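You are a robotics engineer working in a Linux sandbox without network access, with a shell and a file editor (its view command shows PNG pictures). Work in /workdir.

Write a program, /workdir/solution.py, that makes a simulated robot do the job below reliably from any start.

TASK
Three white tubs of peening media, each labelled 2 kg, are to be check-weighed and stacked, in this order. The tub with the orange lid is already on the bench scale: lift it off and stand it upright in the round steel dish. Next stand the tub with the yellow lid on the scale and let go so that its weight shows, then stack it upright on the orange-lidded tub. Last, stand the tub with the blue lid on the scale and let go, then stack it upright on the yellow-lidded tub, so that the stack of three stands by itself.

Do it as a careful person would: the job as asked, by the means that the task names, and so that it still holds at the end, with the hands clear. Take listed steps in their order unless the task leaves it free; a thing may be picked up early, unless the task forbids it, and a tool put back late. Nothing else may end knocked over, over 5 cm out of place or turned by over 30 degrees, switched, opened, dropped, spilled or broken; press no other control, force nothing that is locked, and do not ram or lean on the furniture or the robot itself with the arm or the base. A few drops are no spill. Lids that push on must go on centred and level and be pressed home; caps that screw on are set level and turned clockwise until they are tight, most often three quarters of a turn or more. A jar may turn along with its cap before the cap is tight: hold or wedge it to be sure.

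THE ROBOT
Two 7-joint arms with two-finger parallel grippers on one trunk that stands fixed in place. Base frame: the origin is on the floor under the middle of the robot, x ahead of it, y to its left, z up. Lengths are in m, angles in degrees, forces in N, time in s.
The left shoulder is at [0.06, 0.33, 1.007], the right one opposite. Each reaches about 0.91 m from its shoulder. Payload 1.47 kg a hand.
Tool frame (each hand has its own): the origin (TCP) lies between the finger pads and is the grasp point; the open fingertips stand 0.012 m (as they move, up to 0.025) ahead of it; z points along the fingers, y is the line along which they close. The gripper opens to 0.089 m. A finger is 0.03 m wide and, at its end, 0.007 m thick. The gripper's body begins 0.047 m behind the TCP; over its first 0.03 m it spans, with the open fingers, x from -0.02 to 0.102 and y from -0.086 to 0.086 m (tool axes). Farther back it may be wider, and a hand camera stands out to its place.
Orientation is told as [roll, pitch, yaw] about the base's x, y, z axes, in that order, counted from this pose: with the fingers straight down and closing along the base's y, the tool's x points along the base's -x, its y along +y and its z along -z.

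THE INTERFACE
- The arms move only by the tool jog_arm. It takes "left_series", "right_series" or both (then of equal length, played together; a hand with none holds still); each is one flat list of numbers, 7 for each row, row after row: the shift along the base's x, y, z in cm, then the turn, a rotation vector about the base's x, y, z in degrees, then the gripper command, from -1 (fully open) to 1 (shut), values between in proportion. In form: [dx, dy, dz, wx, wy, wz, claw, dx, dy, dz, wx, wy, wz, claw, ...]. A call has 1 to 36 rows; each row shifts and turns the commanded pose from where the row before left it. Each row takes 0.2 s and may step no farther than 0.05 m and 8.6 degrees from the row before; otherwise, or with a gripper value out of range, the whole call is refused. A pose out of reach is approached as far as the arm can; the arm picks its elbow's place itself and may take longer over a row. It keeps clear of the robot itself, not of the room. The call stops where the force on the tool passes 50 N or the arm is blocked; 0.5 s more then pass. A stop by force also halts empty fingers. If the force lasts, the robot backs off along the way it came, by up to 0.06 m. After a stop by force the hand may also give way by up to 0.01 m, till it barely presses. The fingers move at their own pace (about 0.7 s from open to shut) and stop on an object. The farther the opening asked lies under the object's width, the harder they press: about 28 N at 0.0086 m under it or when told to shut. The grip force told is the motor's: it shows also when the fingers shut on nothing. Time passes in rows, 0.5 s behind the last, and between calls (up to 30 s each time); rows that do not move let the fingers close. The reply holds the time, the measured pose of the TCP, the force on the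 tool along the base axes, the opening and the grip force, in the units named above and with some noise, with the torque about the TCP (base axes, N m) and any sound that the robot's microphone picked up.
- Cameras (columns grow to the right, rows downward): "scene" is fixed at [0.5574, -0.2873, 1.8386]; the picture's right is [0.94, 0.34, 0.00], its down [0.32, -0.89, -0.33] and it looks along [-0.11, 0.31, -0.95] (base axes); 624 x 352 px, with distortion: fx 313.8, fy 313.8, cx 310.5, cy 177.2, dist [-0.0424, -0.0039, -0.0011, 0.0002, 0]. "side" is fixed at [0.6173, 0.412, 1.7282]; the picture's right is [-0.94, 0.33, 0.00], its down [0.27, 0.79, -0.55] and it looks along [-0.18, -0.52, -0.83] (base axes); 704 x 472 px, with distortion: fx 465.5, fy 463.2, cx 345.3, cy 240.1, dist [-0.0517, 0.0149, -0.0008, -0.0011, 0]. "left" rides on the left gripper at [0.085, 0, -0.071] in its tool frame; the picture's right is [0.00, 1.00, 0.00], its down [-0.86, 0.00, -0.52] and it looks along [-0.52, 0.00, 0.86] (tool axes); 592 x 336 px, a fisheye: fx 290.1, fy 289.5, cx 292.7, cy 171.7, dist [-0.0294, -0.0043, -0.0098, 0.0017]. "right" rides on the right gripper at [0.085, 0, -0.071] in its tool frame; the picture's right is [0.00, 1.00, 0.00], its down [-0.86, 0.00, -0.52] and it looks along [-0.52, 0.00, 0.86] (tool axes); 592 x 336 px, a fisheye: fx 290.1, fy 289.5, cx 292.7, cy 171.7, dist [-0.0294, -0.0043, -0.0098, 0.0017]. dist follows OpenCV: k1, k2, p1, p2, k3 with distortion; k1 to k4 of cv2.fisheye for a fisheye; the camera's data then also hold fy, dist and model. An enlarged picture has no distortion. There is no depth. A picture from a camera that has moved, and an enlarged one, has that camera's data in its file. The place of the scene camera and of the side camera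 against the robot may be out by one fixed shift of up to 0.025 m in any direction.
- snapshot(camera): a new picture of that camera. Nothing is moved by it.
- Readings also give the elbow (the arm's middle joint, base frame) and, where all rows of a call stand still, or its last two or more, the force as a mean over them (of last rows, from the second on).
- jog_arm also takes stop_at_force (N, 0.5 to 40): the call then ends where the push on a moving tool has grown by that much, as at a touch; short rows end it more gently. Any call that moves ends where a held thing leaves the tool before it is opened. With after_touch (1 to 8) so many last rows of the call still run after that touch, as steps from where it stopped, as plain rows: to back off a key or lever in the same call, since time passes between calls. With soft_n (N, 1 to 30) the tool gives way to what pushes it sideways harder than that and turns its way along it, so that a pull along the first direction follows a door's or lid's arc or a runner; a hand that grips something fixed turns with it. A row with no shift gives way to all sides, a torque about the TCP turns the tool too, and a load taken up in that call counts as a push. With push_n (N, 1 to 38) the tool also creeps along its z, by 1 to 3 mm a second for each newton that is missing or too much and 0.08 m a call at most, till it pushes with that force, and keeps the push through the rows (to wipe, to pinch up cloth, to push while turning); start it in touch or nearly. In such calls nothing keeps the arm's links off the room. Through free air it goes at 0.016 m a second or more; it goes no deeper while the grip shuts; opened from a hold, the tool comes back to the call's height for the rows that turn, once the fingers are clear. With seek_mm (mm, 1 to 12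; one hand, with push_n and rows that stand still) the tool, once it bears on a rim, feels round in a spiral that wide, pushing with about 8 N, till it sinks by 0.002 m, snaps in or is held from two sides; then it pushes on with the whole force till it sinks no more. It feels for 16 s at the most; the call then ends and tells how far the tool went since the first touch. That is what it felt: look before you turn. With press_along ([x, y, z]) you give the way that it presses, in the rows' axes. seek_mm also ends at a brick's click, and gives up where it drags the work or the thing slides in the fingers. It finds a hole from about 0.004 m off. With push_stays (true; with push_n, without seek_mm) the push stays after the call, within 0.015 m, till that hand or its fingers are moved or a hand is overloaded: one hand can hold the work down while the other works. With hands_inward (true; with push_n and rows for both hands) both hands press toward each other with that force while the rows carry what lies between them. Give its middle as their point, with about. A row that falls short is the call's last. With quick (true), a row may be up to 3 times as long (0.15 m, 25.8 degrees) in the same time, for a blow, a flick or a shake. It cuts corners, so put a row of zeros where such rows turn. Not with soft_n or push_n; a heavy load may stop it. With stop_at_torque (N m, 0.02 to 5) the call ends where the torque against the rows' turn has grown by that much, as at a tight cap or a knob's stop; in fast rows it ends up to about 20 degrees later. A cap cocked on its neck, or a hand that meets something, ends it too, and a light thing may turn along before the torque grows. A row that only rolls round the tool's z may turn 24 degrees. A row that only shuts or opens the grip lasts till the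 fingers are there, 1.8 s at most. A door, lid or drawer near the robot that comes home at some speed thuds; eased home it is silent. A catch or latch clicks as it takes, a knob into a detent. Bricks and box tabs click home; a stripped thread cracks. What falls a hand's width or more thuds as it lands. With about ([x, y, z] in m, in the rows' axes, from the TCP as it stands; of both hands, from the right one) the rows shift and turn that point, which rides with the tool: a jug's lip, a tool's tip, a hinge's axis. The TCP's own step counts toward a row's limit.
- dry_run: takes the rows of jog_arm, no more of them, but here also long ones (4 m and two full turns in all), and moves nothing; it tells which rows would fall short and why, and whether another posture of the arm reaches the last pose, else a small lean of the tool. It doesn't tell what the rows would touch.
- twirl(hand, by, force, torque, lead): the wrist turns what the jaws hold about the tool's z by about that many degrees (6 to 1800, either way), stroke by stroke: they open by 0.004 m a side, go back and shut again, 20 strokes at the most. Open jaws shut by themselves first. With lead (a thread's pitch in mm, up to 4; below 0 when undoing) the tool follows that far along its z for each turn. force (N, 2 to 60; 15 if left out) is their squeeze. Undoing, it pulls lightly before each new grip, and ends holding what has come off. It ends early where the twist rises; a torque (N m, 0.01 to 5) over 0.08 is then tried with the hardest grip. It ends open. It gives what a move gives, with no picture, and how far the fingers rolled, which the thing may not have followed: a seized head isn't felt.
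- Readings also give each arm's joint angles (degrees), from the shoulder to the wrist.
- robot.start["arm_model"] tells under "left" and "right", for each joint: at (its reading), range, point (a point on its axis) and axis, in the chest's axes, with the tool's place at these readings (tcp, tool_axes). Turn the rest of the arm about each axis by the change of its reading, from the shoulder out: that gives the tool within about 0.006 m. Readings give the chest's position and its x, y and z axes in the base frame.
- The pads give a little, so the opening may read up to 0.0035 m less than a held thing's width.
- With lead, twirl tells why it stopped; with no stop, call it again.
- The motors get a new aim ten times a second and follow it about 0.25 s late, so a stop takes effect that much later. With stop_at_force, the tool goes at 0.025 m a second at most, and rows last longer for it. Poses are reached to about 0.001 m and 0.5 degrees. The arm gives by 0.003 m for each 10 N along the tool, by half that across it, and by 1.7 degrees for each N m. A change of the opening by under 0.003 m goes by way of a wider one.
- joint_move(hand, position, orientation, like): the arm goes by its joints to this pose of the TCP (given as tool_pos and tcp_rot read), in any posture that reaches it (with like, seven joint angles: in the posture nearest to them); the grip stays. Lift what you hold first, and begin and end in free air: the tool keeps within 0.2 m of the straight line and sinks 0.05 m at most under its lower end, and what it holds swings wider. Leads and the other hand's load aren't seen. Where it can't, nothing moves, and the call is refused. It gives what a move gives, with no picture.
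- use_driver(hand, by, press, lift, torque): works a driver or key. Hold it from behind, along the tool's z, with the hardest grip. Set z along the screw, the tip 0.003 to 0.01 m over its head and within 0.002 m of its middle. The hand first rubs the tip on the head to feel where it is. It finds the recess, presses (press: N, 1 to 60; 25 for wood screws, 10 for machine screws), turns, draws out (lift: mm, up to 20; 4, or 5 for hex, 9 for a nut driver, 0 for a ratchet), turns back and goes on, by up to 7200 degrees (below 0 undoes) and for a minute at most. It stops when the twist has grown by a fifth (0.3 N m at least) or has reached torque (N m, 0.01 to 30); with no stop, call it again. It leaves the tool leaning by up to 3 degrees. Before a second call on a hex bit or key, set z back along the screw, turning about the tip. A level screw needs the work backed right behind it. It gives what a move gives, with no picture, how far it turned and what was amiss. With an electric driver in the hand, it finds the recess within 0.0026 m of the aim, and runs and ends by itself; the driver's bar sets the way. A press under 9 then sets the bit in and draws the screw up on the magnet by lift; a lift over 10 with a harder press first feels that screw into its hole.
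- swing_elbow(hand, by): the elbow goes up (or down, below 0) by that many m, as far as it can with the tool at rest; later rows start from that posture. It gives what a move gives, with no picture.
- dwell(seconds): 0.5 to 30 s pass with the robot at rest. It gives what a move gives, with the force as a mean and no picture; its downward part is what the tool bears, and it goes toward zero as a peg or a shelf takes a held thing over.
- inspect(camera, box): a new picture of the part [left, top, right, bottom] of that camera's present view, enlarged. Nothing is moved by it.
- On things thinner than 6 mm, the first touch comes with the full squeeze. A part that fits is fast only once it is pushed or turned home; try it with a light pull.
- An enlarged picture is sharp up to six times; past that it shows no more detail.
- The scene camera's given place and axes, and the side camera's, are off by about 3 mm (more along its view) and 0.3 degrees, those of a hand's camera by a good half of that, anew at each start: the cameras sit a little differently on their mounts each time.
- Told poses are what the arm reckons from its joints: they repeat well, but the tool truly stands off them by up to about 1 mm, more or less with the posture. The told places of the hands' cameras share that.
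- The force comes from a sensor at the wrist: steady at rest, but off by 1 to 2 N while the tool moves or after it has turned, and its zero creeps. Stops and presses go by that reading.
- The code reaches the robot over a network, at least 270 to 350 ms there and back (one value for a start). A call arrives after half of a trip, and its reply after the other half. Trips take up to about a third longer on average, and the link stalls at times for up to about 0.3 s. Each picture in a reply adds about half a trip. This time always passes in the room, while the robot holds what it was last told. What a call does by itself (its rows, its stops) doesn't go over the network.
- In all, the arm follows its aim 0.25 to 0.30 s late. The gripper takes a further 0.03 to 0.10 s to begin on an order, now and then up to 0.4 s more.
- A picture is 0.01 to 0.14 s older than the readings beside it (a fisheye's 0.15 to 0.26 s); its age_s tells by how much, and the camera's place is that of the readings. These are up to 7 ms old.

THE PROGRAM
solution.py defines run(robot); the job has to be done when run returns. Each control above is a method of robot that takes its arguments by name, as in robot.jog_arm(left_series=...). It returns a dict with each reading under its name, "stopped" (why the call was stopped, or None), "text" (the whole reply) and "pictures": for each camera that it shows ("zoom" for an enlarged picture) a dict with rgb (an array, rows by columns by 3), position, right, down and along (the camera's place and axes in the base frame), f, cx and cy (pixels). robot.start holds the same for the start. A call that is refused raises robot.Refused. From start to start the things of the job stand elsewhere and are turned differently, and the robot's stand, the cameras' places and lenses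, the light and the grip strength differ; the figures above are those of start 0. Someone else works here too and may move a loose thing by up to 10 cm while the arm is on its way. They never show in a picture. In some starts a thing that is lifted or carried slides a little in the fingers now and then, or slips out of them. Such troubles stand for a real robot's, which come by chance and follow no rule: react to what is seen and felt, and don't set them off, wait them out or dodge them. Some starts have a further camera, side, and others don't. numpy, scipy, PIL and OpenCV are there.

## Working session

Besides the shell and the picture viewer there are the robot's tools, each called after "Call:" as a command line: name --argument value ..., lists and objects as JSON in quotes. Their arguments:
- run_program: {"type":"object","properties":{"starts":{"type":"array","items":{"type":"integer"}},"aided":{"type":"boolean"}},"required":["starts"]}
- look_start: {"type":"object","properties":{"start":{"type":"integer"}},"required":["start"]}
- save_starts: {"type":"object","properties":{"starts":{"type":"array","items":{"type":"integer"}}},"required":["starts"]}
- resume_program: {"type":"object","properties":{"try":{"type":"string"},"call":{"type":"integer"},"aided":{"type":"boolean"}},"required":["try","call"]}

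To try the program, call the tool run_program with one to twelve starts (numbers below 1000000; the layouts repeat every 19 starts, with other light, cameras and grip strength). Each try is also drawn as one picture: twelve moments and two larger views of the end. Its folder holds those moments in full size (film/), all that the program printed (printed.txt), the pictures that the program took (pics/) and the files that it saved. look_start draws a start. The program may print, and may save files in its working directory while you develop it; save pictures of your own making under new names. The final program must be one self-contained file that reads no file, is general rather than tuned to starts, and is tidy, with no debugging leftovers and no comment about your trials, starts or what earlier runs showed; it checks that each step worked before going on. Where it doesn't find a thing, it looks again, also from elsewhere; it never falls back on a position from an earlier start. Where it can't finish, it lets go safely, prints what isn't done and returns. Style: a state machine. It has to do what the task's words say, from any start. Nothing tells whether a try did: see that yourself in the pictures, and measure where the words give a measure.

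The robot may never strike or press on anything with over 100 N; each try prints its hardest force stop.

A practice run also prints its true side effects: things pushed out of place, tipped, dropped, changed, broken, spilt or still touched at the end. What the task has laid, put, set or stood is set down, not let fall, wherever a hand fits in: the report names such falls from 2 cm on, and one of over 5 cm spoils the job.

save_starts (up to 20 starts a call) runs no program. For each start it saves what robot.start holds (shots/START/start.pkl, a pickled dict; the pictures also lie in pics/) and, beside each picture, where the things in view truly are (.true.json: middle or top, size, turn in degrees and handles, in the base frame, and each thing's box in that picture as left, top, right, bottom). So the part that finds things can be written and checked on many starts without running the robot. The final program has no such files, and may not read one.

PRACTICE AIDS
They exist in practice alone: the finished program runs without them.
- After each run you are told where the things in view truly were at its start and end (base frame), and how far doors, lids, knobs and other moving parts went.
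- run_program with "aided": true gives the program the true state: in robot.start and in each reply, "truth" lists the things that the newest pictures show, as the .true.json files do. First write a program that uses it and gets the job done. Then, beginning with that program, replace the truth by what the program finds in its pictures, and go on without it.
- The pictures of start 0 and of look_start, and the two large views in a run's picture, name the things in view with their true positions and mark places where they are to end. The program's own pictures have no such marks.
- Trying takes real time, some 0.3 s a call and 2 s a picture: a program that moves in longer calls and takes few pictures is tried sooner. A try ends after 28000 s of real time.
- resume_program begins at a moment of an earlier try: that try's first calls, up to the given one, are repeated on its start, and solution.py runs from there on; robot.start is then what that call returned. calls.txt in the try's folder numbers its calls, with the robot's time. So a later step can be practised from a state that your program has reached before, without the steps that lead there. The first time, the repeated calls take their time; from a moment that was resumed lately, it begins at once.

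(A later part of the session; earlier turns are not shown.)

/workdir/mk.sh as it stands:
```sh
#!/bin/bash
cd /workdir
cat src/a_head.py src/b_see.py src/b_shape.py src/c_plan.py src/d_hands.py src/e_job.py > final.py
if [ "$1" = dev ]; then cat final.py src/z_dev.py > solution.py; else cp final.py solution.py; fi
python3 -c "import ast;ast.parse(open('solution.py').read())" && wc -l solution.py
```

```bash
cd /workdir && cat src/e_job.py
```

```text
# ---------------------------------------------------------------------------------------------
# The job
# ---------------------------------------------------------------------------------------------

class Scene:
    """What is known of the bench: its height and the middle of each thing's top."""

    HEIGHTS = {"dish": DISH_HEIGHT, "scale": SCALE_HEIGHT}
    MACHINE_BEHIND_SCALE = 0.26

    def __init__(self):
        self.bench = None
        self.places = {}
        self.homes = {}                        # where each thing was first seen
        self.missing = [*LID_HUES, *SHAPES]    # the last place of a missing thing is only kept clear of

    def obstacles(self, but=None):
        columns = [column for colour in LID_HUES if colour in self.places and colour != but
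                   for column in tub_columns(self.places[colour])]
        if "dish" in self.places:
            columns.append(Column(self.places["dish"], DISH_RADIUS))
        if "scale" in self.places:
            columns.append(Column(self.places["scale"] + [self.MACHINE_BEHIND_SCALE + 50, 0, 2], 50))
        return columns

    def seat(self, support):
        """Where a tub's lid is to be when the tub stands on this support."""
        place = self.places[support]
        if support == "dish":
            return at_height(place, self.bench + DISH_FLOOR + TUB_HEIGHT)
        if support == "scale":
            from_dish = (place - self.places["dish"]) / apart(place, self.places["dish"])
            return at_height(place + 0.015 * from_dish, self.bench + SCALE_HEIGHT + TUB_HEIGHT)
        return place + TUB_HEIGHT * UP

    def stands(self, tub, support, within):
        lid, seat = self.places[tub], self.seat(support)
        return apart(lid, seat) < within and abs(lid[2] - seat[2]) < 0.007

    def covers(self, tub, support):
        lid, reach = self.places[tub], 0.12 if support == "scale" else 0.07
        return apart(lid, self.places[support]) < reach and lid[2] > self.seat(support)[2] - 0.009

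    def covered(self, support):
        return any(self.covers(tub, support) for tub in LID_HUES)

    def beside_dish(self, tub):
        near = apart(self.places[tub], self.places["dish"]) < DISH_RADIUS + TUB_RADIUS + 0.02
        return near and not self.covers(tub, "dish")

    def freer_place(self, tub):
        """Where to slide a tub for more room: to the scale's front if it is on the scale, or else back home."""
        place = self.seat("scale") - [0.035, 0, 0] if self.covers(tub, "scale") else self.homes[tub] - [0.02, 0, 0]
        return at_height(place, self.places[tub][2])

    def spot(self, views, name):
        """A thing's place as seen from afar, for which its height must be known or rounded to a tier."""
        if name in SHAPES:
            return find_shape(views, name, self.bench + self.HEIGHTS[name], self.places.get(name))
        if name in self.missing:
            lid = find_lid(views, name)
            tier = 1 if lid is None else max(round((lid[2] - self.bench) / TUB_HEIGHT), 1)
            return find_lid(views, name, self.bench + DISH_FLOOR + tier * TUB_HEIGHT, least=0.52)
        return find_lid(views, name, self.places[name][2], least=0.52)

    def survey(self, views):
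        """Add the things that are missing."""
        if self.bench is None:
            lid = find_lid(views, "orange")
            if lid is None:
                return
            self.bench = lid[2] - TUB_HEIGHT - SCALE_HEIGHT
        for name in list(self.missing):
            place = self.spot(views, name)
            if place is not None:
                self.places[name] = place
                self.homes.setdefault(name, place)
                self.missing.remove(name)

    def watch(self, views, but):
        """Take note of the other tubs that have been moved."""
        for colour in LID_HUES:
            if colour != but and not self.covered(colour):
                lid = self.spot(views, colour)
                if lid is not None and 0.015 < apart(lid, self.places[colour]) < 0.2:
                    self.move(colour, lid)

    def move(self, name, place):
        """A stacked tub found elsewhere at its old height has taken along what it stood on."""
        old = self.places[name]
        if name in LID_HUES and abs(place[2] - old[2]) < 0.008:
            place = at_height(place, old[2])
            for other, under in self.places.items():
                if other != "scale" and under[2] < old[2] and apart(under, old) < 0.03:
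                    self.places[other] = under + place - old
        self.places[name] = place


class GiveUp(Exception):
    """The job cannot be finished; the text says why."""


class Job:
    """The state machine.  Each state is a method that returns the next state, or None at the end.

    begin -> search -> next_step -> check_goal -> approach -> grip -> lift -> carry -> lower -> release -> verify
    A step that fails in any state comes back to next_step and is begun anew from fresh pictures.
    """

    STEPS = (("orange", "dish"), ("yellow", "scale"), ("yellow", "orange"), ("blue", "scale"), ("blue", "yellow"))
    MOST_TRIES = 10
    VIEWPOINTS = ((0.48, 0.0, 1.22), (0.50, -0.16, 1.22), (0.50, 0.16, 1.22), (0.55, -0.08, 1.27), (0.55, 0.08, 1.27),
                  (0.44, -0.28, 1.22), (0.44, 0.28, 1.22))
    REST = Stance(np.array([0.40, 0.0, 1.27]), np.array([100.0, -100.0]), np.array([45.0, 45.0]), 0.08)
    PARKED = replace(REST, spread=0.25)

    def __init__(self, robot):
        self.robot = robot
        self.hands = Hands(robot, self.REST.at(self.VIEWPOINTS[0]))
        self.planner = Planner(robot.start)
        self.scene = Scene()
        self.done = 0              # how many of the steps are done
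        self.tries = [0] * (len(self.STEPS) + 1)
        self.tub = self.support = None
        self.way = []              # the stances in which the tub is carried
        self.reached = 0           # the index of the last of them that it has reached
        self.turns_back = 0        # how often it has been sent back to where it was picked up
        self.doubted = set()       # the steps whose support has looked moved during a carry
        self.set_down = False      # the tub was lowered onto its support before it was let go

    def run(self):
        state = self.begin
        try:
            while state:
                state = state()
            print("Done: the tubs are weighed and stand stacked in the dish.")
        except (GiveUp, self.robot.Refused) as reason:
            self.let_go_safely()
            left = [f"stand the {tub}-lidded tub on the {support}{'-lidded tub' * (support in LID_HUES)}"
                    for tub, support in self.STEPS[min(self.done, len(self.STEPS) - 1):]]
            print(f"Stopped: {reason}. Not done: {'; '.join(left)}.")

    # Helpers

    def look(self):
        return [View(self.robot.snapshot(camera=hand)["pictures"][hand]) for hand in HANDS]

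    def go(self, stance):
        """Move the empty hands, keeping clear of all that is known.  At rest, raised elbows unwind the shoulders."""
        def travel(end):
            return self.hands.follow(self.planner.transit(self.hands.stance, end, self.scene.obstacles())[1:], 0.15)

        arrived = travel(stance)
        if self.hands.wound_up() and travel(self.REST):
            self.hands.raise_elbows()
            arrived = travel(stance)
        return arrived

    def go_over(self, centre, spread=HOVER_SPREAD):
        return self.go(self.planner.view(centre, spread, self.scene.obstacles()))

    def plan(self):
        self.way, room = self.planner.carry(self.scene.places[self.tub], self.scene.seat(self.support),
                                            self.scene.obstacles(but=self.tub), self.scene.bench)
        return room > 0

    def lose(self, name):
        """Search for a thing that is not where it was, beginning over that place."""
        self.scene.missing.append(name)
        return lambda: self.search(first=[at_height(self.scene.places[name] - [0.02, 0, 0], self.scene.bench + 0.3)])

    def let_go_safely(self):
        if self.hands.gripping().any():
            self.feel_down(self.scene.bench + TUB_HEIGHT)
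        self.hands.open()
        self.hands.follow([self.hands.stance.hover()], 0.06)
        self.go(self.REST)

    def feel_down(self, height):
        """Lower the tub, to a little under this height at most.  Returns whether something took its weight."""
        hands = self.hands
        for _ in range(60):
            hands.withdraw_empty()
            share, above = hands.loads().sum() / TUB_WEIGHT, hands.centre()[2] - height
            if share < 0.22 or above < -0.01:
                break
            if share > 0.8 and above > 0.004:
                hands.follow([hands.stance.shifted(-above * UP)], 0.025, stop_at_force=6)
            else:
                hands.follow([hands.stance.shifted(-(0.0025 if share > 0.6 else 0.0017) * UP)], 0.025)
        return hands.gripping().any() and hands.loads().sum() < 0.22 * TUB_WEIGHT

    def goal_moved(self, views):
        """Whether the support is seen elsewhere.  Once it has been measured anew, that measure counts."""
        if self.done in self.doubted:
            return False
        place = self.scene.spot(views, self.support)
        limit = 0.03 if self.support == "scale" else 0.012
        if place is not None and apart(place, self.scene.places[self.support]) > limit:
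            self.doubted.add(self.done)
        return self.done in self.doubted

    # States

    def begin(self):
        """Turn the hands from how they stand into their first stance."""
        self.hands.hold()
        return self.search

    def search(self, first=()):
        for centre in (*first, *self.VIEWPOINTS):
            height = max([centre[2]] + [top[2] + 0.1 for top in self.scene.places.values()])
            self.go_over(at_height(centre, height), spread=0.06)
            self.scene.survey(self.look())
            if not self.scene.missing:
                return self.next_step
        names = [f"upright {name}-lidded tub" if name in LID_HUES else name for name in self.scene.missing]
        raise GiveUp("I see no " + " and no ".join(names))

    def next_step(self):
        """Take up the first step that is not done.  A tub that has fallen against the dish is first stood clear."""
        for index, (tub, support) in enumerate(self.STEPS[:self.done]):
            if support != "scale" and not self.scene.stands(tub, support, 0.025):
                self.done = index
                break
        self.tries[self.done] += 1
        if self.tries[self.done] > self.MOST_TRIES:
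            raise GiveUp("a step has failed too often")
        if self.done == len(self.STEPS):
            return self.finish
        self.tub, self.support = self.STEPS[self.done]
        self.set_down = False
        if self.support == "dish" and self.scene.beside_dish(self.tub):
            self.support = "scale"
        return self.approach if self.scene.covered(self.support) else self.check_goal

    def check_goal(self):
        """Measure the support from straight above, while the hands are empty."""
        scene, support = self.scene, self.support
        if self.plan():
            self.go(self.way[-1].hover())
        else:
            self.go_over(scene.seat(support) + HOVER_RISE * UP)
        views = self.look()
        scene.watch(views, but=support)
        place = find_lid(views, support) if support in LID_HUES else scene.spot(views, support)
        if place is None:
            return self.lose(support)
        moved = np.linalg.norm(place - scene.places[support]) > 0.015
        scene.move(support, place)
        return self.next_step if moved else self.approach

    def approach(self):
        """Hover over the tub and measure it, until the hands are right over it."""
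        scene = self.scene
        for _ in range(4):
            has_room = self.plan()
            if has_room:
                self.go(self.way[0].hover())
            else:
                self.go_over(scene.places[self.tub] + HOVER_RISE * UP)
            views = self.look()
            scene.watch(views, but=self.tub)
            lid = find_lid(views, self.tub)
            if lid is None:
                return self.lose(self.tub)
            correction = lid - scene.places[self.tub]
            scene.places[self.tub] = lid
            if np.linalg.norm(correction) < 0.005:
                break
        else:
            return self.next_step
        if not has_room:
            return self.make_room
        if self.done == 0 and apart(lid, scene.places["scale"]) < 0.04:
            scene.bench = lid[2] - TUB_HEIGHT - SCALE_HEIGHT
        self.way[:2] = [stance.shifted(correction) for stance in self.way[:2]]
        return self.grip

    def make_room(self):
        """Slide a tub that two hands cannot get at to a freer place, with one hand that takes half its weight."""
        hands, scene = self.hands, self.scene
        lid, goal = scene.places[self.tub], scene.freer_place(self.tub)
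        if apart(lid, goal) < 0.015:
            raise GiveUp(f"the hands have no room to carry the {self.tub}-lidded tub")
        i, stance, room = self.planner.slide(lid, goal, self.PARKED, scene.obstacles(but=self.tub))
        if room < 0:
            raise GiveUp(f"no hand can get at the {self.tub}-lidded tub")
        if (self.go(self.PARKED) and self.go(stance.shifted(HOVER_RISE * UP))
                and hands.follow([stance], 0.025, stop_at_force=6)):
            hands.shut([i])
            rise = 0.0
            while hands.gripping().any() and hands.loads()[i] < 0.3 * TUB_WEIGHT and rise < 0.008:
                rise += 0.001
                hands.follow([stance.shifted(rise * UP)], 0.025)
            if hands.gripping().any():
                hands.follow([stance.at(goal + rise * UP)], 0.025, stop_at_force=20)
                hands.follow([hands.stance.shifted(-rise * UP)], 0.025)
                scene.places[self.tub] = at_height(hands.stance.centre, lid[2])
        hands.open()
        hands.follow([hands.stance.shifted(HOVER_RISE * UP)], 0.05)
        self.go(self.PARKED)
        return self.next_step

    def grip(self):
        hands = self.hands
        if hands.follow([self.way[0].hover()], 0.05) and hands.follow([self.way[0]], 0.025, stop_at_force=6):
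            lid = find_lid(self.look(), self.tub, self.way[0].centre[2], least=0.45)
            if lid is not None and apart(lid, hands.centre()) < 0.005:
                hands.shut()
                if np.all(np.abs(hands.gaps() - 0.0775) < 0.004):
                    return self.lift
        return self.release

    def lift(self):
        """Take the tub's weight, half in each hand."""
        self.reached = self.turns_back = 0
        self.hands.follow([self.way[0].shifted(0.01 * UP)], 0.015)
        if self.hands.loads().sum() < 0.6 * TUB_WEIGHT:
            return self.release
        for _ in range(3):
            if self.hands.share_load():
                self.hands.hold()
        return self.turn_back if self.hands.withdraw_empty() else self.carry

    def carry(self):
        """Go on by one stretch, then check the hold and, when it comes into view, the support."""
        hands, way, last = self.hands, self.way, len(self.way) - 2
        lookout = max([0] + [k for k in range(last) if apart(way[k].centre, way[-1].centre) > 0.11])
        end = min(self.reached + 3, lookout if self.reached < lookout else last)
        if not hands.follow(way[self.reached + 1:end + 1], 0.08):
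            self.reached = min(range(self.reached, end), key=lambda k: (
                way[k].distance(hands.stance) + hands.stance.distance(way[k + 1]) - way[k].distance(way[k + 1])))
            hands.withdraw_empty()
            return self.turn_back if hands.gripping().any() else self.release
        self.reached = end
        if not hands.gripping().any():
            return self.release
        if hands.withdraw_empty():
            return self.turn_back
        hands.share_load()
        if not self.turns_back:
            if (hands.slipping() and end <= last / 2) or (end == lookout and self.goal_moved(self.look())):
                return self.turn_back
        return self.lower if end == last else self.carry

    def turn_back(self):
        """Head for where the tub was picked up; after two more stops on that way, set it down where it is."""
        here = self.hands.stance
        rest = self.way[self.reached + 1:] if self.turns_back else self.way[self.reached::-1]
        self.turns_back += 1
        if len(rest) < 2 or self.turns_back > 3:
            return self.put_back
        self.way, self.reached = [here] + [replace(stance, aside=here.aside) for stance in rest], 0
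        return self.carry

    def lower(self):
        """Centre the tub over its support, as it now sits in the fingers, and stand it there."""
        if self.turns_back:
            return self.put_back
        hands, seat = self.hands, self.scene.seat(self.support)
        views = self.look()
        if self.goal_moved(views):
            return self.turn_back
        lid = find_lid(views, self.tub)
        seat = seat if lid is None else seat - (lid - hands.centre())
        hands.follow([hands.stance.shifted(at_height(seat - hands.centre(), 0.0))], 0.025)
        self.set_down = self.feel_down(seat[2]) and hands.centre()[2] < seat[2] + 0.01
        return self.release if self.set_down or not hands.gripping().any() else self.turn_back

    def put_back(self):
        self.feel_down(self.scene.bench + TUB_HEIGHT)
        return self.release

    def release(self):
        self.scene.places[self.tub] = self.hands.centre()
        self.hands.open()
        self.hands.follow([self.hands.stance.hover()], 0.05)
        return self.verify

    def verify(self):
        """Let the weight show, and look where the tub has come to stand."""
        if self.set_down and self.support == "scale":
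            self.hands.wait(2.0)
        lid = find_lid(self.look(), self.tub)
        if lid is None:
            return self.lose(self.tub)
        self.scene.places[self.tub] = lid
        within = 0.02 if self.support == "scale" else min(0.005 + 0.003 * self.tries[self.done], 0.015)
        if self.set_down and self.scene.stands(*self.STEPS[self.done], within):
            self.done += 1
        return self.next_step

    def finish(self):
        """Draw the hands back and see that the stack still stands, unless a search has just shown that."""
        top = self.scene.places["blue"]
        self.go_over(top + [-0.15, 0.0, 0.08], spread=0.08)
        if self.tries[-1] == 1:
            lid = self.scene.spot(self.look(), "blue")
            if lid is None or apart(lid, top) > 0.015:
                return self.lose("blue")
        return None


def run(robot):
    Job(robot).run()
```

```bash
cd /workdir && cat src/c_plan.py src/z_dev.py src/y_awk.py; cat t5.py
```

```text
# ---------------------------------------------------------------------------------------------
# Planning: how the two hands stand about a lid, and which ways are free and in reach
# ---------------------------------------------------------------------------------------------

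PAD_CORNER = np.array([0.015, 0.0, 0.016])  # the pads' leading corner, in the tool frame
PAD_BACK = 0.011                            # it bears this far short of the lid's diameter
PAD_DEPTH = 0.016                           # and at most this far under the lid's top
SHOULDER_DEPTH = 0.036                      # the pads' lower corner stays above the tub's shoulder
HOVER_RISE, HOVER_SPREAD = 0.055, 0.02      # where the hands wait over a lid


def box_points(x, y, z):
    axes = [np.linspace(lo, hi, int(np.ceil((hi - lo) / 0.018)) + 1) for lo, hi in (x, y, z)]
    return np.array([p for p in product(*axes) if any(v in (a[0], a[-1]) for v, a in zip(p, axes))])


def hand_outline():
    """Points on the outside of an open hand, its camera and its wrist, in the tool frame."""
    parts = [box_points((-0.056, -0.03), (-0.016, 0.016), (-0.116, -0.077)),
             box_points((0.05, 0.102), (-0.017, 0.017), (-0.098, -0.047))]
    for side in (-1, 1):
        parts.append(box_points((-0.015, 0.015), sorted((side * 0.044, side * 0.055)), (-0.035, 0.012)))
        parts.append(box_points((-0.012, 0.012), sorted((side * 0.05, side * 0.068)), (-0.045, -0.022)))
        parts.append(box_points((-0.007, 0.007), sorted((side * 0.07, side * 0.087)), (-0.075, -0.045)))
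    for back in np.linspace(0.047, 0.15, 7):
        half = np.interp(back, (0.047, 0.15), (0.023, 0.038))
        parts.append([(x, y, -back) for x in (-half, half) for y in np.linspace(-0.045, 0.045, 7)])
        parts.append([(x, y, -back) for x in (-0.018, 0, 0.018) for y in (-0.053, 0.053)])
    for back in np.arange(0.165, 0.30, 0.02):
        parts.append([0.043 * unit(a) - back * UP for a in range(0, 360, 30)])
    return np.vstack(parts)


def hand_pose(azimuth, tilt, spread):
    """The TCP, counted from the middle of a lid's top, and the tool's axes."""
    out, tilt = unit(azimuth), np.radians(tilt)
    z = -out * np.sin(tilt) - UP * np.cos(tilt)
    x = UP * np.sin(tilt) - out * np.cos(tilt)
    axes = np.column_stack([x, np.cross(z, x), z])
    depth = min(PAD_DEPTH, SHOULDER_DEPTH - 2 * PAD_CORNER[0] * np.sin(tilt))
    return (PAD_BACK + spread) * out - depth * UP - axes @ PAD_CORNER, axes


@dataclass(frozen=True)
class Stance:
    """Both hands about one point, the middle of a lid's top.

    Each hand lies toward its azimuth from that point, tilted from the vertical, with its camera
    on top and its fingers closing level.  spread draws the hands apart from where they grip, and
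    aside takes a hand that has no part in the work out of the way.
    """
    centre: np.ndarray
    azimuth: np.ndarray
    tilt: np.ndarray
    spread: float = 0.0
    aside: np.ndarray = field(default_factory=lambda: np.zeros((2, 3)))

    def pose(self, i):
        tcp, axes = hand_pose(self.azimuth[i], self.tilt[i], self.spread)
        return self.centre + self.aside[i] + tcp, axes

    def at(self, centre):
        return replace(self, centre=np.array(centre, float))

    def shifted(self, by):
        return self.at(self.centre + by)

    def hover(self):
        return replace(self, centre=self.centre + HOVER_RISE * UP, spread=HOVER_SPREAD)

    def toward(self, other, share):
        return Stance(*(a + (b - a) * share for a, b in zip(vars(self).values(), vars(other).values())))

    def distance(self, other):
        """About how far the hands travel from here to there."""
        turn = np.hypot(other.azimuth - self.azimuth, other.tilt - self.tilt).max()
        shift = np.linalg.norm(other.centre + other.aside - self.centre - self.aside, axis=1).max()
        return shift + abs(other.spread - self.spread) + 0.004 * turn


def in_steps(way, step):
    """The way through these stances, divided into steps that are at most so long."""
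    return way[:1] + [a.toward(b, share) for a, b in zip(way, way[1:])
                      for share in np.linspace(0, 1, 1 + int(np.ceil(a.distance(b) / step)))[1:]]


@dataclass(frozen=True)
class Column:
    """An upright round obstacle."""
    top: np.ndarray
    radius: float

    def distance(self, points):
        out = np.hypot(points[..., 0] - self.top[0], points[..., 1] - self.top[1]) - self.radius
        over = points[..., 2] - self.top[2]
        return np.where((out > 0) & (over > 0), np.hypot(out, over), np.maximum(out, over))


def tub_columns(lid):
    return [Column(lid, LID_RADIUS), Column(lid - 0.028 * UP, TUB_RADIUS)]


class Planner:
    """Rates stances by their room to spare: distance to the obstacles and reach left in the arms."""

    HEADINGS = np.arange(45, 151, 5)   # the left hand's azimuths; the right hand's are their negatives
    TILTS = np.arange(30, 56, 5)
    MOST_SKEW = 20                     # further from facing each other, the hands' fingers would meet
    LEAST_FAN = 90                     # with a smaller sum of tilts, their cameras would
    AMPLE = 0.03

    def __init__(self, start):
        self.outline = hand_outline()
        self.arms = []
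        for hand in HANDS:
            model = start["arm_model"][hand]
            point, tcp = np.array(model["point"]), np.array(model["tcp"])
            along = np.array(model["tool_axes"][2])
            behind = (tcp - point[5]) @ along
            self.arms.append(dict(
                shoulder=np.array(start["chest position"]) + point[1],
                length=np.linalg.norm(point[3] - point[1]) + np.linalg.norm(point[5] - point[3]) - 0.008,
                behind=behind, offset=np.linalg.norm(tcp - point[5] - behind * along)))
        self.grid = []
        for sign in (1, -1):
            poses = [hand_pose(sign * a, t, 0.0) for a, t in product(self.HEADINGS, self.TILTS)]
            outward = np.repeat([unit(sign * a) for a in self.HEADINGS], len(self.TILTS), axis=0)
            self.grid.append((np.array([p[0] for p in poses]), np.array([p[1] for p in poses]), outward))

    def hand_room(self, i, tcp, axes, obstacles):
        """The room of hand i at each of these poses."""
        arm, along = self.arms[i], axes[:, :, 2]
        knuckle = tcp - arm["behind"] * along
        inward = arm["shoulder"] - knuckle
        inward -= np.sum(inward * along, axis=1, keepdims=True) * along
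        wrist = knuckle + arm["offset"] * inward / np.linalg.norm(inward, axis=1, keepdims=True)
        room = arm["length"] - np.linalg.norm(wrist - arm["shoulder"], axis=1)
        points = tcp[:, None] + self.outline @ axes.transpose(0, 2, 1)
        for obstacle in obstacles:
            room = np.minimum.reduce([room, obstacle.distance(points).min(axis=1), obstacle.distance(wrist) - 0.05])
        return room

    def rooms(self, way, obstacles):
        """The room at short steps along the way through these stances."""
        stances = in_steps(way, 0.015)
        return np.minimum(*(self.hand_room(i, *map(np.array, zip(*(s.pose(i) for s in stances))), obstacles)
                            for i in (0, 1)))

    def strain(self, room):
        return (np.maximum(self.AMPLE - room, 0) / 0.01) ** 3

    def grips(self):
        """Each way to hold a lid: the skew between the hands in heading steps, their tilts' indices, a cost."""
        steps = self.MOST_SKEW // 5
        for skew, (l, left), (r, right) in product(range(-steps, steps + 1), *[list(enumerate(self.TILTS))] * 2):
            if left + right >= self.LEAST_FAN:
                yield skew, l, r, 0.1 * skew ** 2 + 0.008 * (left - right) ** 2 + (max(left, right) > 50)

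    def stance(self, centre, heading, grip, spread=0.0):
        left = self.HEADINGS[heading]
        return Stance(np.array(centre, float), np.array([left, left - 180.0 - 5 * grip[0]]),
                      self.TILTS[list(grip[1:3])].astype(float), spread)

    def strains(self, centre, spread, grips, obstacles):
        """The strain of each grip at each heading, at one place."""
        rooms = [self.hand_room(i, centre + tcp + spread * outward, axes, obstacles).reshape(len(self.HEADINGS), -1)
                 for i, (tcp, axes, outward) in enumerate(self.grid)]
        skew, left, right = np.array([grip[:3] for grip in grips]).T[:, :, None]
        heading = np.arange(len(self.HEADINGS))[None]
        facing = (180 - 2 * self.HEADINGS[0]) // 5 - heading + skew
        known = (facing >= 0) & (facing < len(self.HEADINGS))
        room = np.minimum(rooms[0][heading, left], rooms[1][np.where(known, facing, 0), right])
        return self.strain(np.where(known, room, -1.0))

    def view(self, centre, spread, obstacles):
        """The easiest stance for looking: about this point or, for want of room, before and above it."""
        grips = list(self.grips())
        for back in np.arange(0, 0.25, 0.03):
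            point = centre + back * np.array([-1.0, -centre[1], 0.8])
            cost = self.strains(point, spread, grips, obstacles) + np.array([grip[3] for grip in grips])[:, None]
            if cost.min() < self.strain(0.005):
                break
        grip, heading = np.unravel_index(np.argmin(cost + 1e-3 * (self.HEADINGS - 95) ** 2), cost.shape)
        return self.stance(point, heading, grips[grip], spread)

    @staticmethod
    def routes(source, goal, obstacles, bench):
        """Lines for the lid to follow from source to goal: straight, or bowed toward the robot."""
        def height(a, b):
            line = np.linspace(a, b, 40)[:, :2]
            under = [o.top[2] for o in obstacles
                     if np.hypot(*(line - o.top[:2]).T).min() < o.radius + TUB_RADIUS + 0.01]
            return max([bench + SCALE_HEIGHT] + under) + TUB_HEIGHT + 0.018

        fronts = [(source[0], goal[0]), (source[0] - 0.04, goal[0]), (source[0] - 0.04, goal[0] - 0.04)]
        for o in obstacles:
            if (o.top[1] - source[1]) * (o.top[1] - goal[1]) < 0 and apart(o.top, goal) > 0.05:
                front = o.top[0] - o.radius - TUB_RADIUS - 0.012
                fronts.append((min(source[0], front), min(goal[0], front)))
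        for first, second in fronts:
            corners = [source, np.array([first, *source[1:]]), np.array([second, *goal[1:]]), goal]
            legs = [height(a, b) for a, b in zip(corners, corners[1:])]
            heights = [max(legs[0], source[2] + 0.012), max(legs[:2]), max(legs[1:]), max(legs[2], goal[2] + 0.015)]
            corners = [source] + [at_height(c, z) for c, z in zip(corners, heights)] + [goal]
            line = [source]
            for a, b in zip(corners, corners[1:]):
                line += list(np.linspace(a, b, 1 + int(np.ceil(np.linalg.norm(b - a) / 0.07)))[1:])
            yield line

    def carry(self, source, goal, obstacles, bench):
        """The best stances in which to take a lid from source to goal, and their least room."""
        grips = list(self.grips())
        turning = 0.03 * (np.arange(len(self.HEADINGS))[None] - np.arange(len(self.HEADINGS))[:, None]) ** 2
        turning += 0.1 * (turning > 0)
        hovers = [self.strains(end + HOVER_RISE * UP, HOVER_SPREAD, grips, obstacles) for end in (source, goal)]
        best = None
        for line in self.routes(source, goal, obstacles, bench):
            cost = hovers[0] + np.array([grip[3] for grip in grips])[:, None]
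            came_from = []
            for k, centre in enumerate(line):
                straight = k in (0, 1, len(line) - 1)
                options = cost[:, None, :] + (np.where(turning > 0, np.inf, 0) if straight else turning)
                came_from.append(options.argmin(axis=2))
                cost = options.min(axis=2) + self.strains(centre, 0.0, grips, obstacles)
            cost = cost + hovers[1]
            grip, heading = np.unravel_index(np.argmin(cost), cost.shape)
            effort = cost[grip, heading] + sum(np.linalg.norm(b - a) * (5 + 200 * (a[2] - bench - TUB_HEIGHT))
                                               for a, b in zip(line, line[1:]))
            way = []
            for centre, earlier in zip(line[::-1], came_from[::-1]):
                way.insert(0, self.stance(centre, heading, grips[grip]))
                heading = earlier[grip, heading]
            if best is None or effort < best[0]:
                best = effort, way
        way = best[1]
        return way, self.rooms([way[0].hover(), *way, way[-1].hover()], obstacles).min()

    def slide(self, source, goal, parked, obstacles):
        """The hand that can best drag a lid from source to goal, its stance at the source, and its least room.

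        It grips across the lid's middle and pulls nearly along the line on which its fingers close, so
        that the tub cannot pivot between them.  The other hand stays about where it is parked.
        """
        options = []
        for (i, side), heading, tilt in product(enumerate((1, -1)), range(30, 171, 10), (30, 45, 15, 0)):
            if abs(unit(side * heading) @ (goal - source)) < 0.45 * apart(source, goal):
                works = np.arange(2) == i
                stance = Stance(source, np.where(works, side * heading, parked.azimuth),
                                np.where(works, tilt, parked.tilt), -0.019)
                stance = replace(stance, aside=np.outer(~works, parked.pose(1 - i)[0] - stance.pose(1 - i)[0]))
                way = [stance.at(p) for p in (source + HOVER_RISE * UP, source, goal, goal + HOVER_RISE * UP)]
                room = self.rooms(way, obstacles).min()
                options.append((self.strain(room) - 10 * side * source[1] + 0.01 * abs(heading - 90), i, stance, room))
        return min(options, key=lambda option: option[0])[1:]

    def transit(self, here, there, obstacles):
        """A way for the empty hands from one stance to another."""
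        ways = [[here, there]]
        for rise, back in product((0.0, 0.04, 0.08, 0.14), (0.0, 0.05, 0.1, 0.16)):
            height = max(here.centre[2], there.centre[2]) + rise
            first, second = (s.at(at_height(s.centre, height) - [back, 0, 0]) for s in (here, there))
            ways += [[here, first, second, there], [here, first, first.at(second.centre), second, there]]
        return min(ways, key=lambda way: np.sum(self.strain(self.rooms(way, obstacles)) + 0.15))


# ---- development logging ----
def _dev():
    import json, builtins, traceback
    NAMES={'coarse steel shot tub':'orange','fine steel shot tub':'yellow','ceramic bead tub':'blue','steel parts dish':'dish','bench scale':'scale'}
    G={}
    def log(*a):
        builtins.print(*a,file=G['f'],flush=True)
    def mm(v): return None if v is None else [int(round(x*1000)) for x in v]
    class Proxy:
        def __init__(s,r): s._r=r; s.start=r.start; s.Refused=r.Refused; s.n=0; s.truth(r.start)
        def truth(s,r):
            for t in r.get('truth',[]):
                k=NAMES.get(t['name'])
                if k:
                    p=np.array([*t['centre'][:2],t['foot_top_z'][1]]); old=G['W'].get(k); G['W'][k]=p; G['tilt'][k]=t.get('tilt')
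                    j=G.get('job')
                    if old is not None and j and np.linalg.norm(old-p)>0.004 and not (k==j.tub and (j.hands.claws==SHUT).any()): log('   !! MOVED',k,mm(old),mm(p),'tilt',t.get('tilt'))
        def __getattr__(s,name):
            f=getattr(s._r,name)
            def g(**kw):
                r=f(**kw); s.n+=1; j=G.get('job'); s.truth(r)
                if name=='snapshot':
                    G['looks'].append(dict(tag=G['state']+' '+str(j.tub if G['state'] not in('check_goal',) else j.support),cam=kw['camera'],W={k:list(v) for k,v in G['W'].items()},centre=list(j.hands.stance.centre),n=s.n))
                else:
                    h=j.hands; fo=(np.array([r.get(f"{x}_mean force", r[f"{x}_contact_force"]) for x in HANDS])-h.zero).round(1).tolist()
                    tcp=np.mean([r[f'{x}_tool_pos'] for x in HANDS],axis=0)
                    extra=[l for l in r['text'].split('\n') if l and not l.startswith(('left_','right_','left joints','right joints','clock','chest','stopped','truth','stops so far'))]
                    held=f"true {mm(G['W'][j.tub])} tilt {G['tilt'][j.tub]}" if (h.claws==SHUT).any() and 'truth' in r else ''
                    G['J'].append([s.n,G['state'],r['left_joint angles'],r['right_joint angles'],r['left_tool_pos'],r['right_tool_pos'],r['left_elbow'],r['right_elbow']])
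                    log(f"    #{s.n} t={r['clock']} tcp{mm(tcp)} F{fo} gap {r['left_finger_gap']} {r['right_finger_gap']} trim {h.trim*1000:.1f} {held} {(r['stopped'] or '')[:75]} {str(extra)[:150] if extra else ''}")
                return r
            return g
    def wrap(name):
        f=getattr(Job,name)
        def g(s,*a,**k):
            G['state']=name; G['seq'].append(name)
            log(name,s.tub,s.support,'done',s.done,*((s.way[0].azimuth,s.way[0].tilt,len(s.way)) if name=='grip' else ()))
            before=dict(s.scene.places); r=f(s,*a,**k)
            for key,p in s.scene.places.items():
                if key not in before or np.abs(before[key]-p).max()>1e-6: log('   sees',key,mm(p),'err',mm(p-G['W'][key]) if key in G['W'] else '')
            return r
        setattr(Job,name,g)
    for n in 'begin search next_step check_goal approach grip lift carry turn_back lower release verify finish let_go_safely make_room put_back'.split():
        if hasattr(Job,n): wrap(n)
    def run(robot):
        G.update(f=open('log.txt','w'),W={},tilt={},looks=[],J=[],state='',seq=[])
        p=Proxy(robot); G['job']=j=Job(p)
        try: j.run()
        except Exception: log(traceback.format_exc()); builtins.print(traceback.format_exc()[-600:])
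        json.dump(G['looks'],open('log.json','w')); json.dump(G['J'],open('joints.json','w'))
        builtins.print('tries',j.tries,{k:G['seq'].count(k) for k in('search','turn_back')},'t',j.hands.reading['clock'])
    return run
run=_dev()


def _awk():
    todo={1:(.055,.08),3:(.08,-.06),4:(.02,.055)}
    grip=Job.grip; freer=Scene.freer_place
    def g(s):
        if s.done in todo:
            d=todo.pop(s.done); Scene.freer_place=lambda sc,t: sc.places[t]+[*d,0]
            try: return s.make_room()
            finally: Scene.freer_place=freer
        return grip(s)
    Job.grip=g
_awk()


def run(robot):
    def J(tag,r): print(tag,*np.round(r['left_joint angles']).astype(int),'|',*np.round(r['right_joint angles']).astype(int),r['left_tool_pos'],'t',r['clock'],r['stopped'] or '',[l[:200] for l in r['text'].split('\n') if not l.startswith(('left_','right_','left j','right j','clock','chest','truth')) and 'row 1' not in l])
    U=Job.REST.at([.52,0,1.3])
    h=Hands(robot,U); J('start',robot.start)
    h.hold(); J('there',h.reading)
    for hand in HANDS:
        h.reading=robot.swing_elbow(hand=hand,by=0.3); J('swing',h.reading)
        try:
            h.reading=robot.joint_move(hand=hand,position=h.reading[hand+'_tool_pos'],orientation=h.reading[hand+'_tcp_rot'],like=[30,0,-15,95,45,90,-85]); J('jm',h.reading)
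        except robot.Refused as e: print('refused',e)
    h.aim=h.poses(); h.hold(); J('hold',h.reading)
    print(h.follow([Job.REST],.15)); J('rest',h.reading)
```

```bash
cd /workdir && ./mk.sh && cat src/b_see.py src/b_shape.py && ls runs | tail -20
```

```text
1046 solution.py


# ---------------------------------------------------------------------------------------------
# Seeing: the lids by their colour and outline, the dish and the scale by their edges
# ---------------------------------------------------------------------------------------------

LID_HUES = {"orange": (5, 27), "yellow": (34, 64), "blue": (206, 232)}
WORKSPACE = np.array([[0.28, -0.60, 0.80], [0.85, 0.60, 1.35]])


class View:
    """A picture of a hand's fisheye camera."""

    def __init__(self, picture):
        self.position = np.array(picture["position"], float)
        self.axes = np.array([picture["right"], picture["down"], picture["along"]], float)
        self.matrix = np.array([[picture["f"], 0, picture["cx"]], [0, picture["fy"], picture["cy"]], [0, 0, 1]])
        self.dist = np.array(picture["dist"], float)
        rgb = cv2.GaussianBlur(np.asarray(picture["rgb"], np.float32) / 255, (0, 0), 0.8)
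        _, saturation, value = cv2.split(cv2.cvtColor(rgb, cv2.COLOR_RGB2HSV))
        greys = rgb[(saturation < 0.4) & (value > 0.2) & (value < 0.9)]
        self.rgb = rgb / np.median(greys / greys.mean(axis=1, keepdims=True), axis=0)
        self.hsv = cv2.cvtColor(self.rgb, cv2.COLOR_RGB2HSV)
        self.masks = {colour: self.mask(*hues) for colour, hues in LID_HUES.items()}

    def pixels(self, points):
        local = (points - self.position) @ self.axes.T
        out = np.hypot(local[..., 0], local[..., 1]) + 1e-12
        angle = np.arctan2(out, local[..., 2])
        bent = angle * np.polyval([*self.dist[::-1], 1], angle ** 2)
        pixels = local[..., :2] * (bent / out)[..., None] * self.matrix.diagonal()[:2] + self.matrix[:2, 2]
        return np.where(angle[..., None] < 1.03, pixels, -100.0).astype(np.float32)

    def rays(self, pixels):
        flat = cv2.fisheye.undistortPoints(np.array(pixels, float)[None], self.matrix, self.dist)[0]
        rays = np.column_stack([flat, np.ones(len(flat))]) @ self.axes
        return rays / np.linalg.norm(rays, axis=1, keepdims=True)

    def sample(self, image, points):
        """An image's values at a grid of points in space; nan where they are out of view."""
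        return cv2.remap(image.astype(np.float32), self.pixels(points), None, cv2.INTER_LINEAR,
                         borderValue=(np.nan,) * 3)

    def mask(self, low, high):
        hue, saturation, value = cv2.split(self.hsv)
        chroma = saturation * value * ((hue > low) & (hue < high) & (saturation > 0.33) & (value > 0.12))
        mask = chroma > 0.4 * cv2.dilate(chroma, np.ones((5, 5), np.uint8))
        return cv2.morphologyEx(mask.astype(np.uint8), cv2.MORPH_OPEN, np.ones((3, 3), np.uint8))

    def outlines(self, colour):
        """The rays along the outline of each patch of a lid's colour."""
        mask = self.masks[colour]
        found = []
        for contour in cv2.findContours(mask, cv2.RETR_EXTERNAL, cv2.CHAIN_APPROX_NONE)[0]:
            points = contour[:, 0]
            points = points[np.all((points > 1) & (points < np.array(mask.shape[::-1]) - 2), axis=1)]
            if len(points) > 50 and cv2.contourArea(contour) > 300:
                rays = self.rays(points[::1 + len(points) // 150])
                found += [rays] if rays[:, 2].max() < -0.2 else []
        return found


def lid_misses(lid, eye, rays):
    """Where each ray passes nearest to the axis of a lid, counted from that axis."""
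    slope = rays[:, :2] / -rays[:, 2:]
    start = eye[:2] + slope * (eye[2] - lid[2]) - lid[:2]
    depth = np.clip(-np.sum(start * slope, axis=1) / (np.sum(slope ** 2, axis=1) + 1e-9), 0, LID_BAND)
    return start + slope * depth[:, None]


def fit_lid(guess, eye, rays, free):
    """The lid that an outline follows best.  Only a free one may change its height."""
    def lid(values):
        return np.array([*values, guess[2]][:3])

    def residuals(values):
        return np.linalg.norm(lid_misses(lid(values), eye, rays), axis=1) - LID_RADIUS

    values = guess[:3 if free else 2]
    for scale in (0.004, 0.001):
        values = least_squares(residuals, values, loss="cauchy", f_scale=scale, x_scale=0.01, max_nfev=30).x
    return lid(values)


def lid_support(lid, view, rays, colour):
    """The share of a lid's rim that an outline follows; 0 if the patch is not such a lid."""
    misses = lid_misses(lid, view.position, rays)
    off = np.linalg.norm(misses, axis=1) - LID_RADIUS
    slack = 0.001 + 0.004 * np.linalg.norm(lid - view.position)
    on_rim = misses[np.abs(off) < slack]
    share = len(np.unique(np.degrees(np.arctan2(on_rim[:, 1], on_rim[:, 0])) // 15)) / 24
    top = lid + np.array([[r * LID_RADIUS * unit(a) for a in range(0, 360, 15)] for r in (0.2, 0.45, 0.65, 0.85)])
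    coloured = view.sample(view.masks[colour], top) > 0.5
    _, saturation, value = np.moveaxis(view.sample(view.hsv, top), -1, 0)
    bare = np.mean(~coloured & (value > 0.4) & (saturation < 0.22))
    glare = 0.05 + 0.7 * max(share - 0.7, 0)
    return share if coloured.mean() > 0.4 and bare < glare and np.mean(off > 3 * slack) < 0.2 else 0.0


def find_lid(views, colour, height=None, least=0.7):
    """The middle of the top of an upright tub's lid, or None.  least is the share of its rim that must show."""
    free = height is None
    sightings = []
    for view in views:
        for rays in view.outlines(colour):
            aim = rays.mean(axis=0) / np.linalg.norm(rays.mean(axis=0))
            size = np.percentile(np.arccos(np.clip(rays @ aim, -1, 1)), 75)
            distance = LID_RADIUS / np.tan(size) if free else (height - view.position[2]) / aim[2]
            lid = fit_lid(view.position + distance * aim, view.position, rays, free)
            if np.all((lid > WORKSPACE[0]) & (lid < WORKSPACE[1])):
                support = lid_support(lid, view, rays, colour)
                if support > least:
                    sightings.append((support, lid))
    if not sightings:
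        return None
    best = max(sightings, key=lambda sighting: sighting[0])[1]
    return np.mean([lid for _, lid in sightings if np.linalg.norm(lid - best) < 0.02], axis=0)


def circle(x, y, radius):
    """Points along an edge and the edge's normals there, as complex numbers."""
    normals = np.exp(1j * np.arange(0, 2 * np.pi, 0.001 / radius))
    return np.array([x + 1j * y + radius * normals, normals])


def rectangle(x, y, depth, width, corner):
    sides = [(normal * (out + 1j * along) + x + 1j * y, normal)
             for normals, out, half in (((1, -1), depth / 2, width / 2), ((1j, -1j), width / 2, depth / 2))
             for normal in normals for along in np.arange(corner - half, half - corner, 0.001)]
    return np.array(sides).T


# Each shape's edges (with their depth under its top and their weight), the turns to try and the least score.
SHAPES = {
    "dish": ([(circle(0, 0, DISH_RADIUS), 0.0, 0.5),
              (circle(0, 0, 0.062), DISH_HEIGHT - DISH_FLOOR, 0.5)], [0], 0.52),
    "scale": ([(rectangle(0, 0, 0.218, 0.168, 0.012), 0.0, 0.5),
               (rectangle(-0.086, 0, 0.025, 0.06, 0.001), 0.0, 0.3),
               (circle(-0.086, -0.056, 0.009), 0.0, 0.2)], range(-39, 40, 3), 0.45),
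}
CELL = 0.002


def edge_map(views, xs, ys, z):
    """The edges seen in a level plane: twice their direction as a complex number, 1 long where clear."""
    grid = np.stack(np.broadcast_arrays(xs[:, None], ys[None], z), axis=-1)
    fields = []
    for view in views:
        plan = cv2.GaussianBlur(view.sample(np.log(view.rgb + 0.05), grid), (5, 5), 0.9)
        slope_x, slope_y = np.gradient(plan, axis=(0, 1))
        strength = 1 / (np.sum(slope_x ** 2 + slope_y ** 2, axis=2) + 0.03 ** 2)
        lids = cv2.dilate(view.sample(view.masks["orange"] | view.masks["yellow"], grid), np.ones((5, 5))) > 0
        fields.append(np.where(lids, np.nan, strength) * np.sum((slope_x + 1j * slope_y) ** 2, axis=2))
    return np.nansum(fields, axis=0) / np.maximum(np.sum(~np.isnan(fields), axis=0), 1)


def find_shape(views, name, height, near=None):
    """The middle of a shape's top, or None."""
    edges, turns, most = SHAPES[name]
    low, high = WORKSPACE if near is None else (near - 0.15, near + 0.15)
    reach = int(0.14 / CELL)
    xs, ys = (np.arange(low[i] - reach * CELL, high[i] + reach * CELL, CELL) for i in (0, 1))
    fields = {depth: edge_map(views, xs, ys, height - depth) for depth in {edge[1] for edge in edges}}
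    best = None
    for turn in turns:
        kernels = {depth: np.zeros((2 * reach + 1,) * 2, complex) for depth in fields}
        for edge, depth, weight in edges:
            points, normals = edge * np.exp(1j * np.radians(turn))
            cells = np.rint(np.array([points.real, points.imag]) / CELL).astype(int) + reach
            np.add.at(kernels[depth], tuple(cells), normals ** 2 * weight / len(points))
        score = sum(cv2.filter2D(part(fields[depth]).astype(np.float32), -1, part(kernels[depth]).astype(np.float32))
                    for depth in fields for part in (np.real, np.imag))[reach:-reach, reach:-reach]
        if score.max() > most:
            most = score.max()
            cells = np.argwhere(score > 0.93 * most)
            cells = cells[np.linalg.norm(cells - np.unravel_index(score.argmax(), score.shape), axis=1) < 4]
            best = np.array([*(low[:2] + CELL * cells.mean(axis=0)), height])
    return best
015_start15
015_start16
015_start17
015_start18
015_start19
015_start20
015_start21
015_start9
016_start14
016_start4
017_start4
018_start17
018_start18
018_start2
018_start9
019_start18
020_start18
021_start2
022_start2
023_start18
```

Call:
run_program --starts '[22,23]' --aided false

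```text
start 22: the program ran to its end; ended at 489 s after 195 calls; force stops 0; side effects: none; picture: runs/024_start22/film.png
truly, at the start (base frame, m): coarse steel shot tub middle [0.53, -0.07, 0.928], turned -90.0 degrees; steel parts dish middle [0.55, 0.11, 0.871], turned -90.0 degrees; fine steel shot tub middle [0.55, 0.25, 0.91], turned -90.0 degrees; bench scale middle [0.53, -0.07, 0.859], turned -90.0 degrees; ceramic bead tub middle [0.54, -0.23, 0.91], turned -90.0 degrees; bench scale tare button middle [0.444, -0.125, 0.869], slid to -0.0 (shut 0.0, open 0.002)
truly, at the end (base frame, m): coarse steel shot tub middle [0.549, 0.11, 0.924], turned -120.0 degrees; steel parts dish middle [0.55, 0.109, 0.871], turned -90.0 degrees; fine steel shot tub middle [0.552, 0.117, 1.044], turned -38.0 degrees; bench scale middle [0.53, -0.07, 0.859], turned -90.0 degrees; ceramic bead tub middle [0.55, 0.126, 1.164], turned -130.0 degrees; bench scale tare button middle [0.444, -0.125, 0.869], slid to -0.0 (shut 0.0, open 0.002)
truly, parts that move: bench scale tare button slides from 0 (shut) to 2 (open) mm: -0 at the start, -0 to -0 on the way, -0 at the end; start button slides from 0 (shut) to 4 (open) mm: -0 at the start, -0 to -0 on the way, -0 at the end
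Done: the tubs are weighed and stand stacked in the dish.

start 23: the program ran to its end; ended at 508 s after 241 calls; force stops 0; side effects: none; picture: runs/024_start23/film.png
truly, at the start (base frame, m): coarse steel shot tub middle [0.63, -0.07, 0.928], turned -90.0 degrees; steel parts dish middle [0.65, 0.11, 0.871], turned -90.0 degrees; fine steel shot tub middle [0.65, 0.25, 0.91], turned -90.0 degrees; bench scale middle [0.63, -0.07, 0.859], turned -90.0 degrees; ceramic bead tub middle [0.64, -0.23, 0.91], turned -90.0 degrees
truly, at the end (base frame, m): coarse steel shot tub middle [0.65, 0.112, 0.924], turned -90.0 degrees; steel parts dish middle [0.65, 0.109, 0.871], turned -90.0 degrees; fine steel shot tub middle [0.65, 0.114, 1.044], turned -113.0 degrees; bench scale middle [0.63, -0.07, 0.859], turned -90.0 degrees; ceramic bead tub middle [0.65, 0.116, 1.164], turned -126.0 degrees; bench scale tare button middle [0.544, -0.125, 0.869], slid to -0.0 (shut 0.0, open 0.002)
truly, parts that move: bench scale tare button slides from 0 (shut) to 2 (open) mm: -0 at the start, -0 to -0 on the way, -0 at the end; start button slides from 0 (shut) to 4 (open) mm: -0 at the start, -0 to -0 on the way, -0 at the end; stop button slides from 0 (shut) to 4 (open) mm: -0 at the start, -0 to -0 on the way, -0 at the end
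Done: the tubs are weighed and stand stacked in the dish.
```

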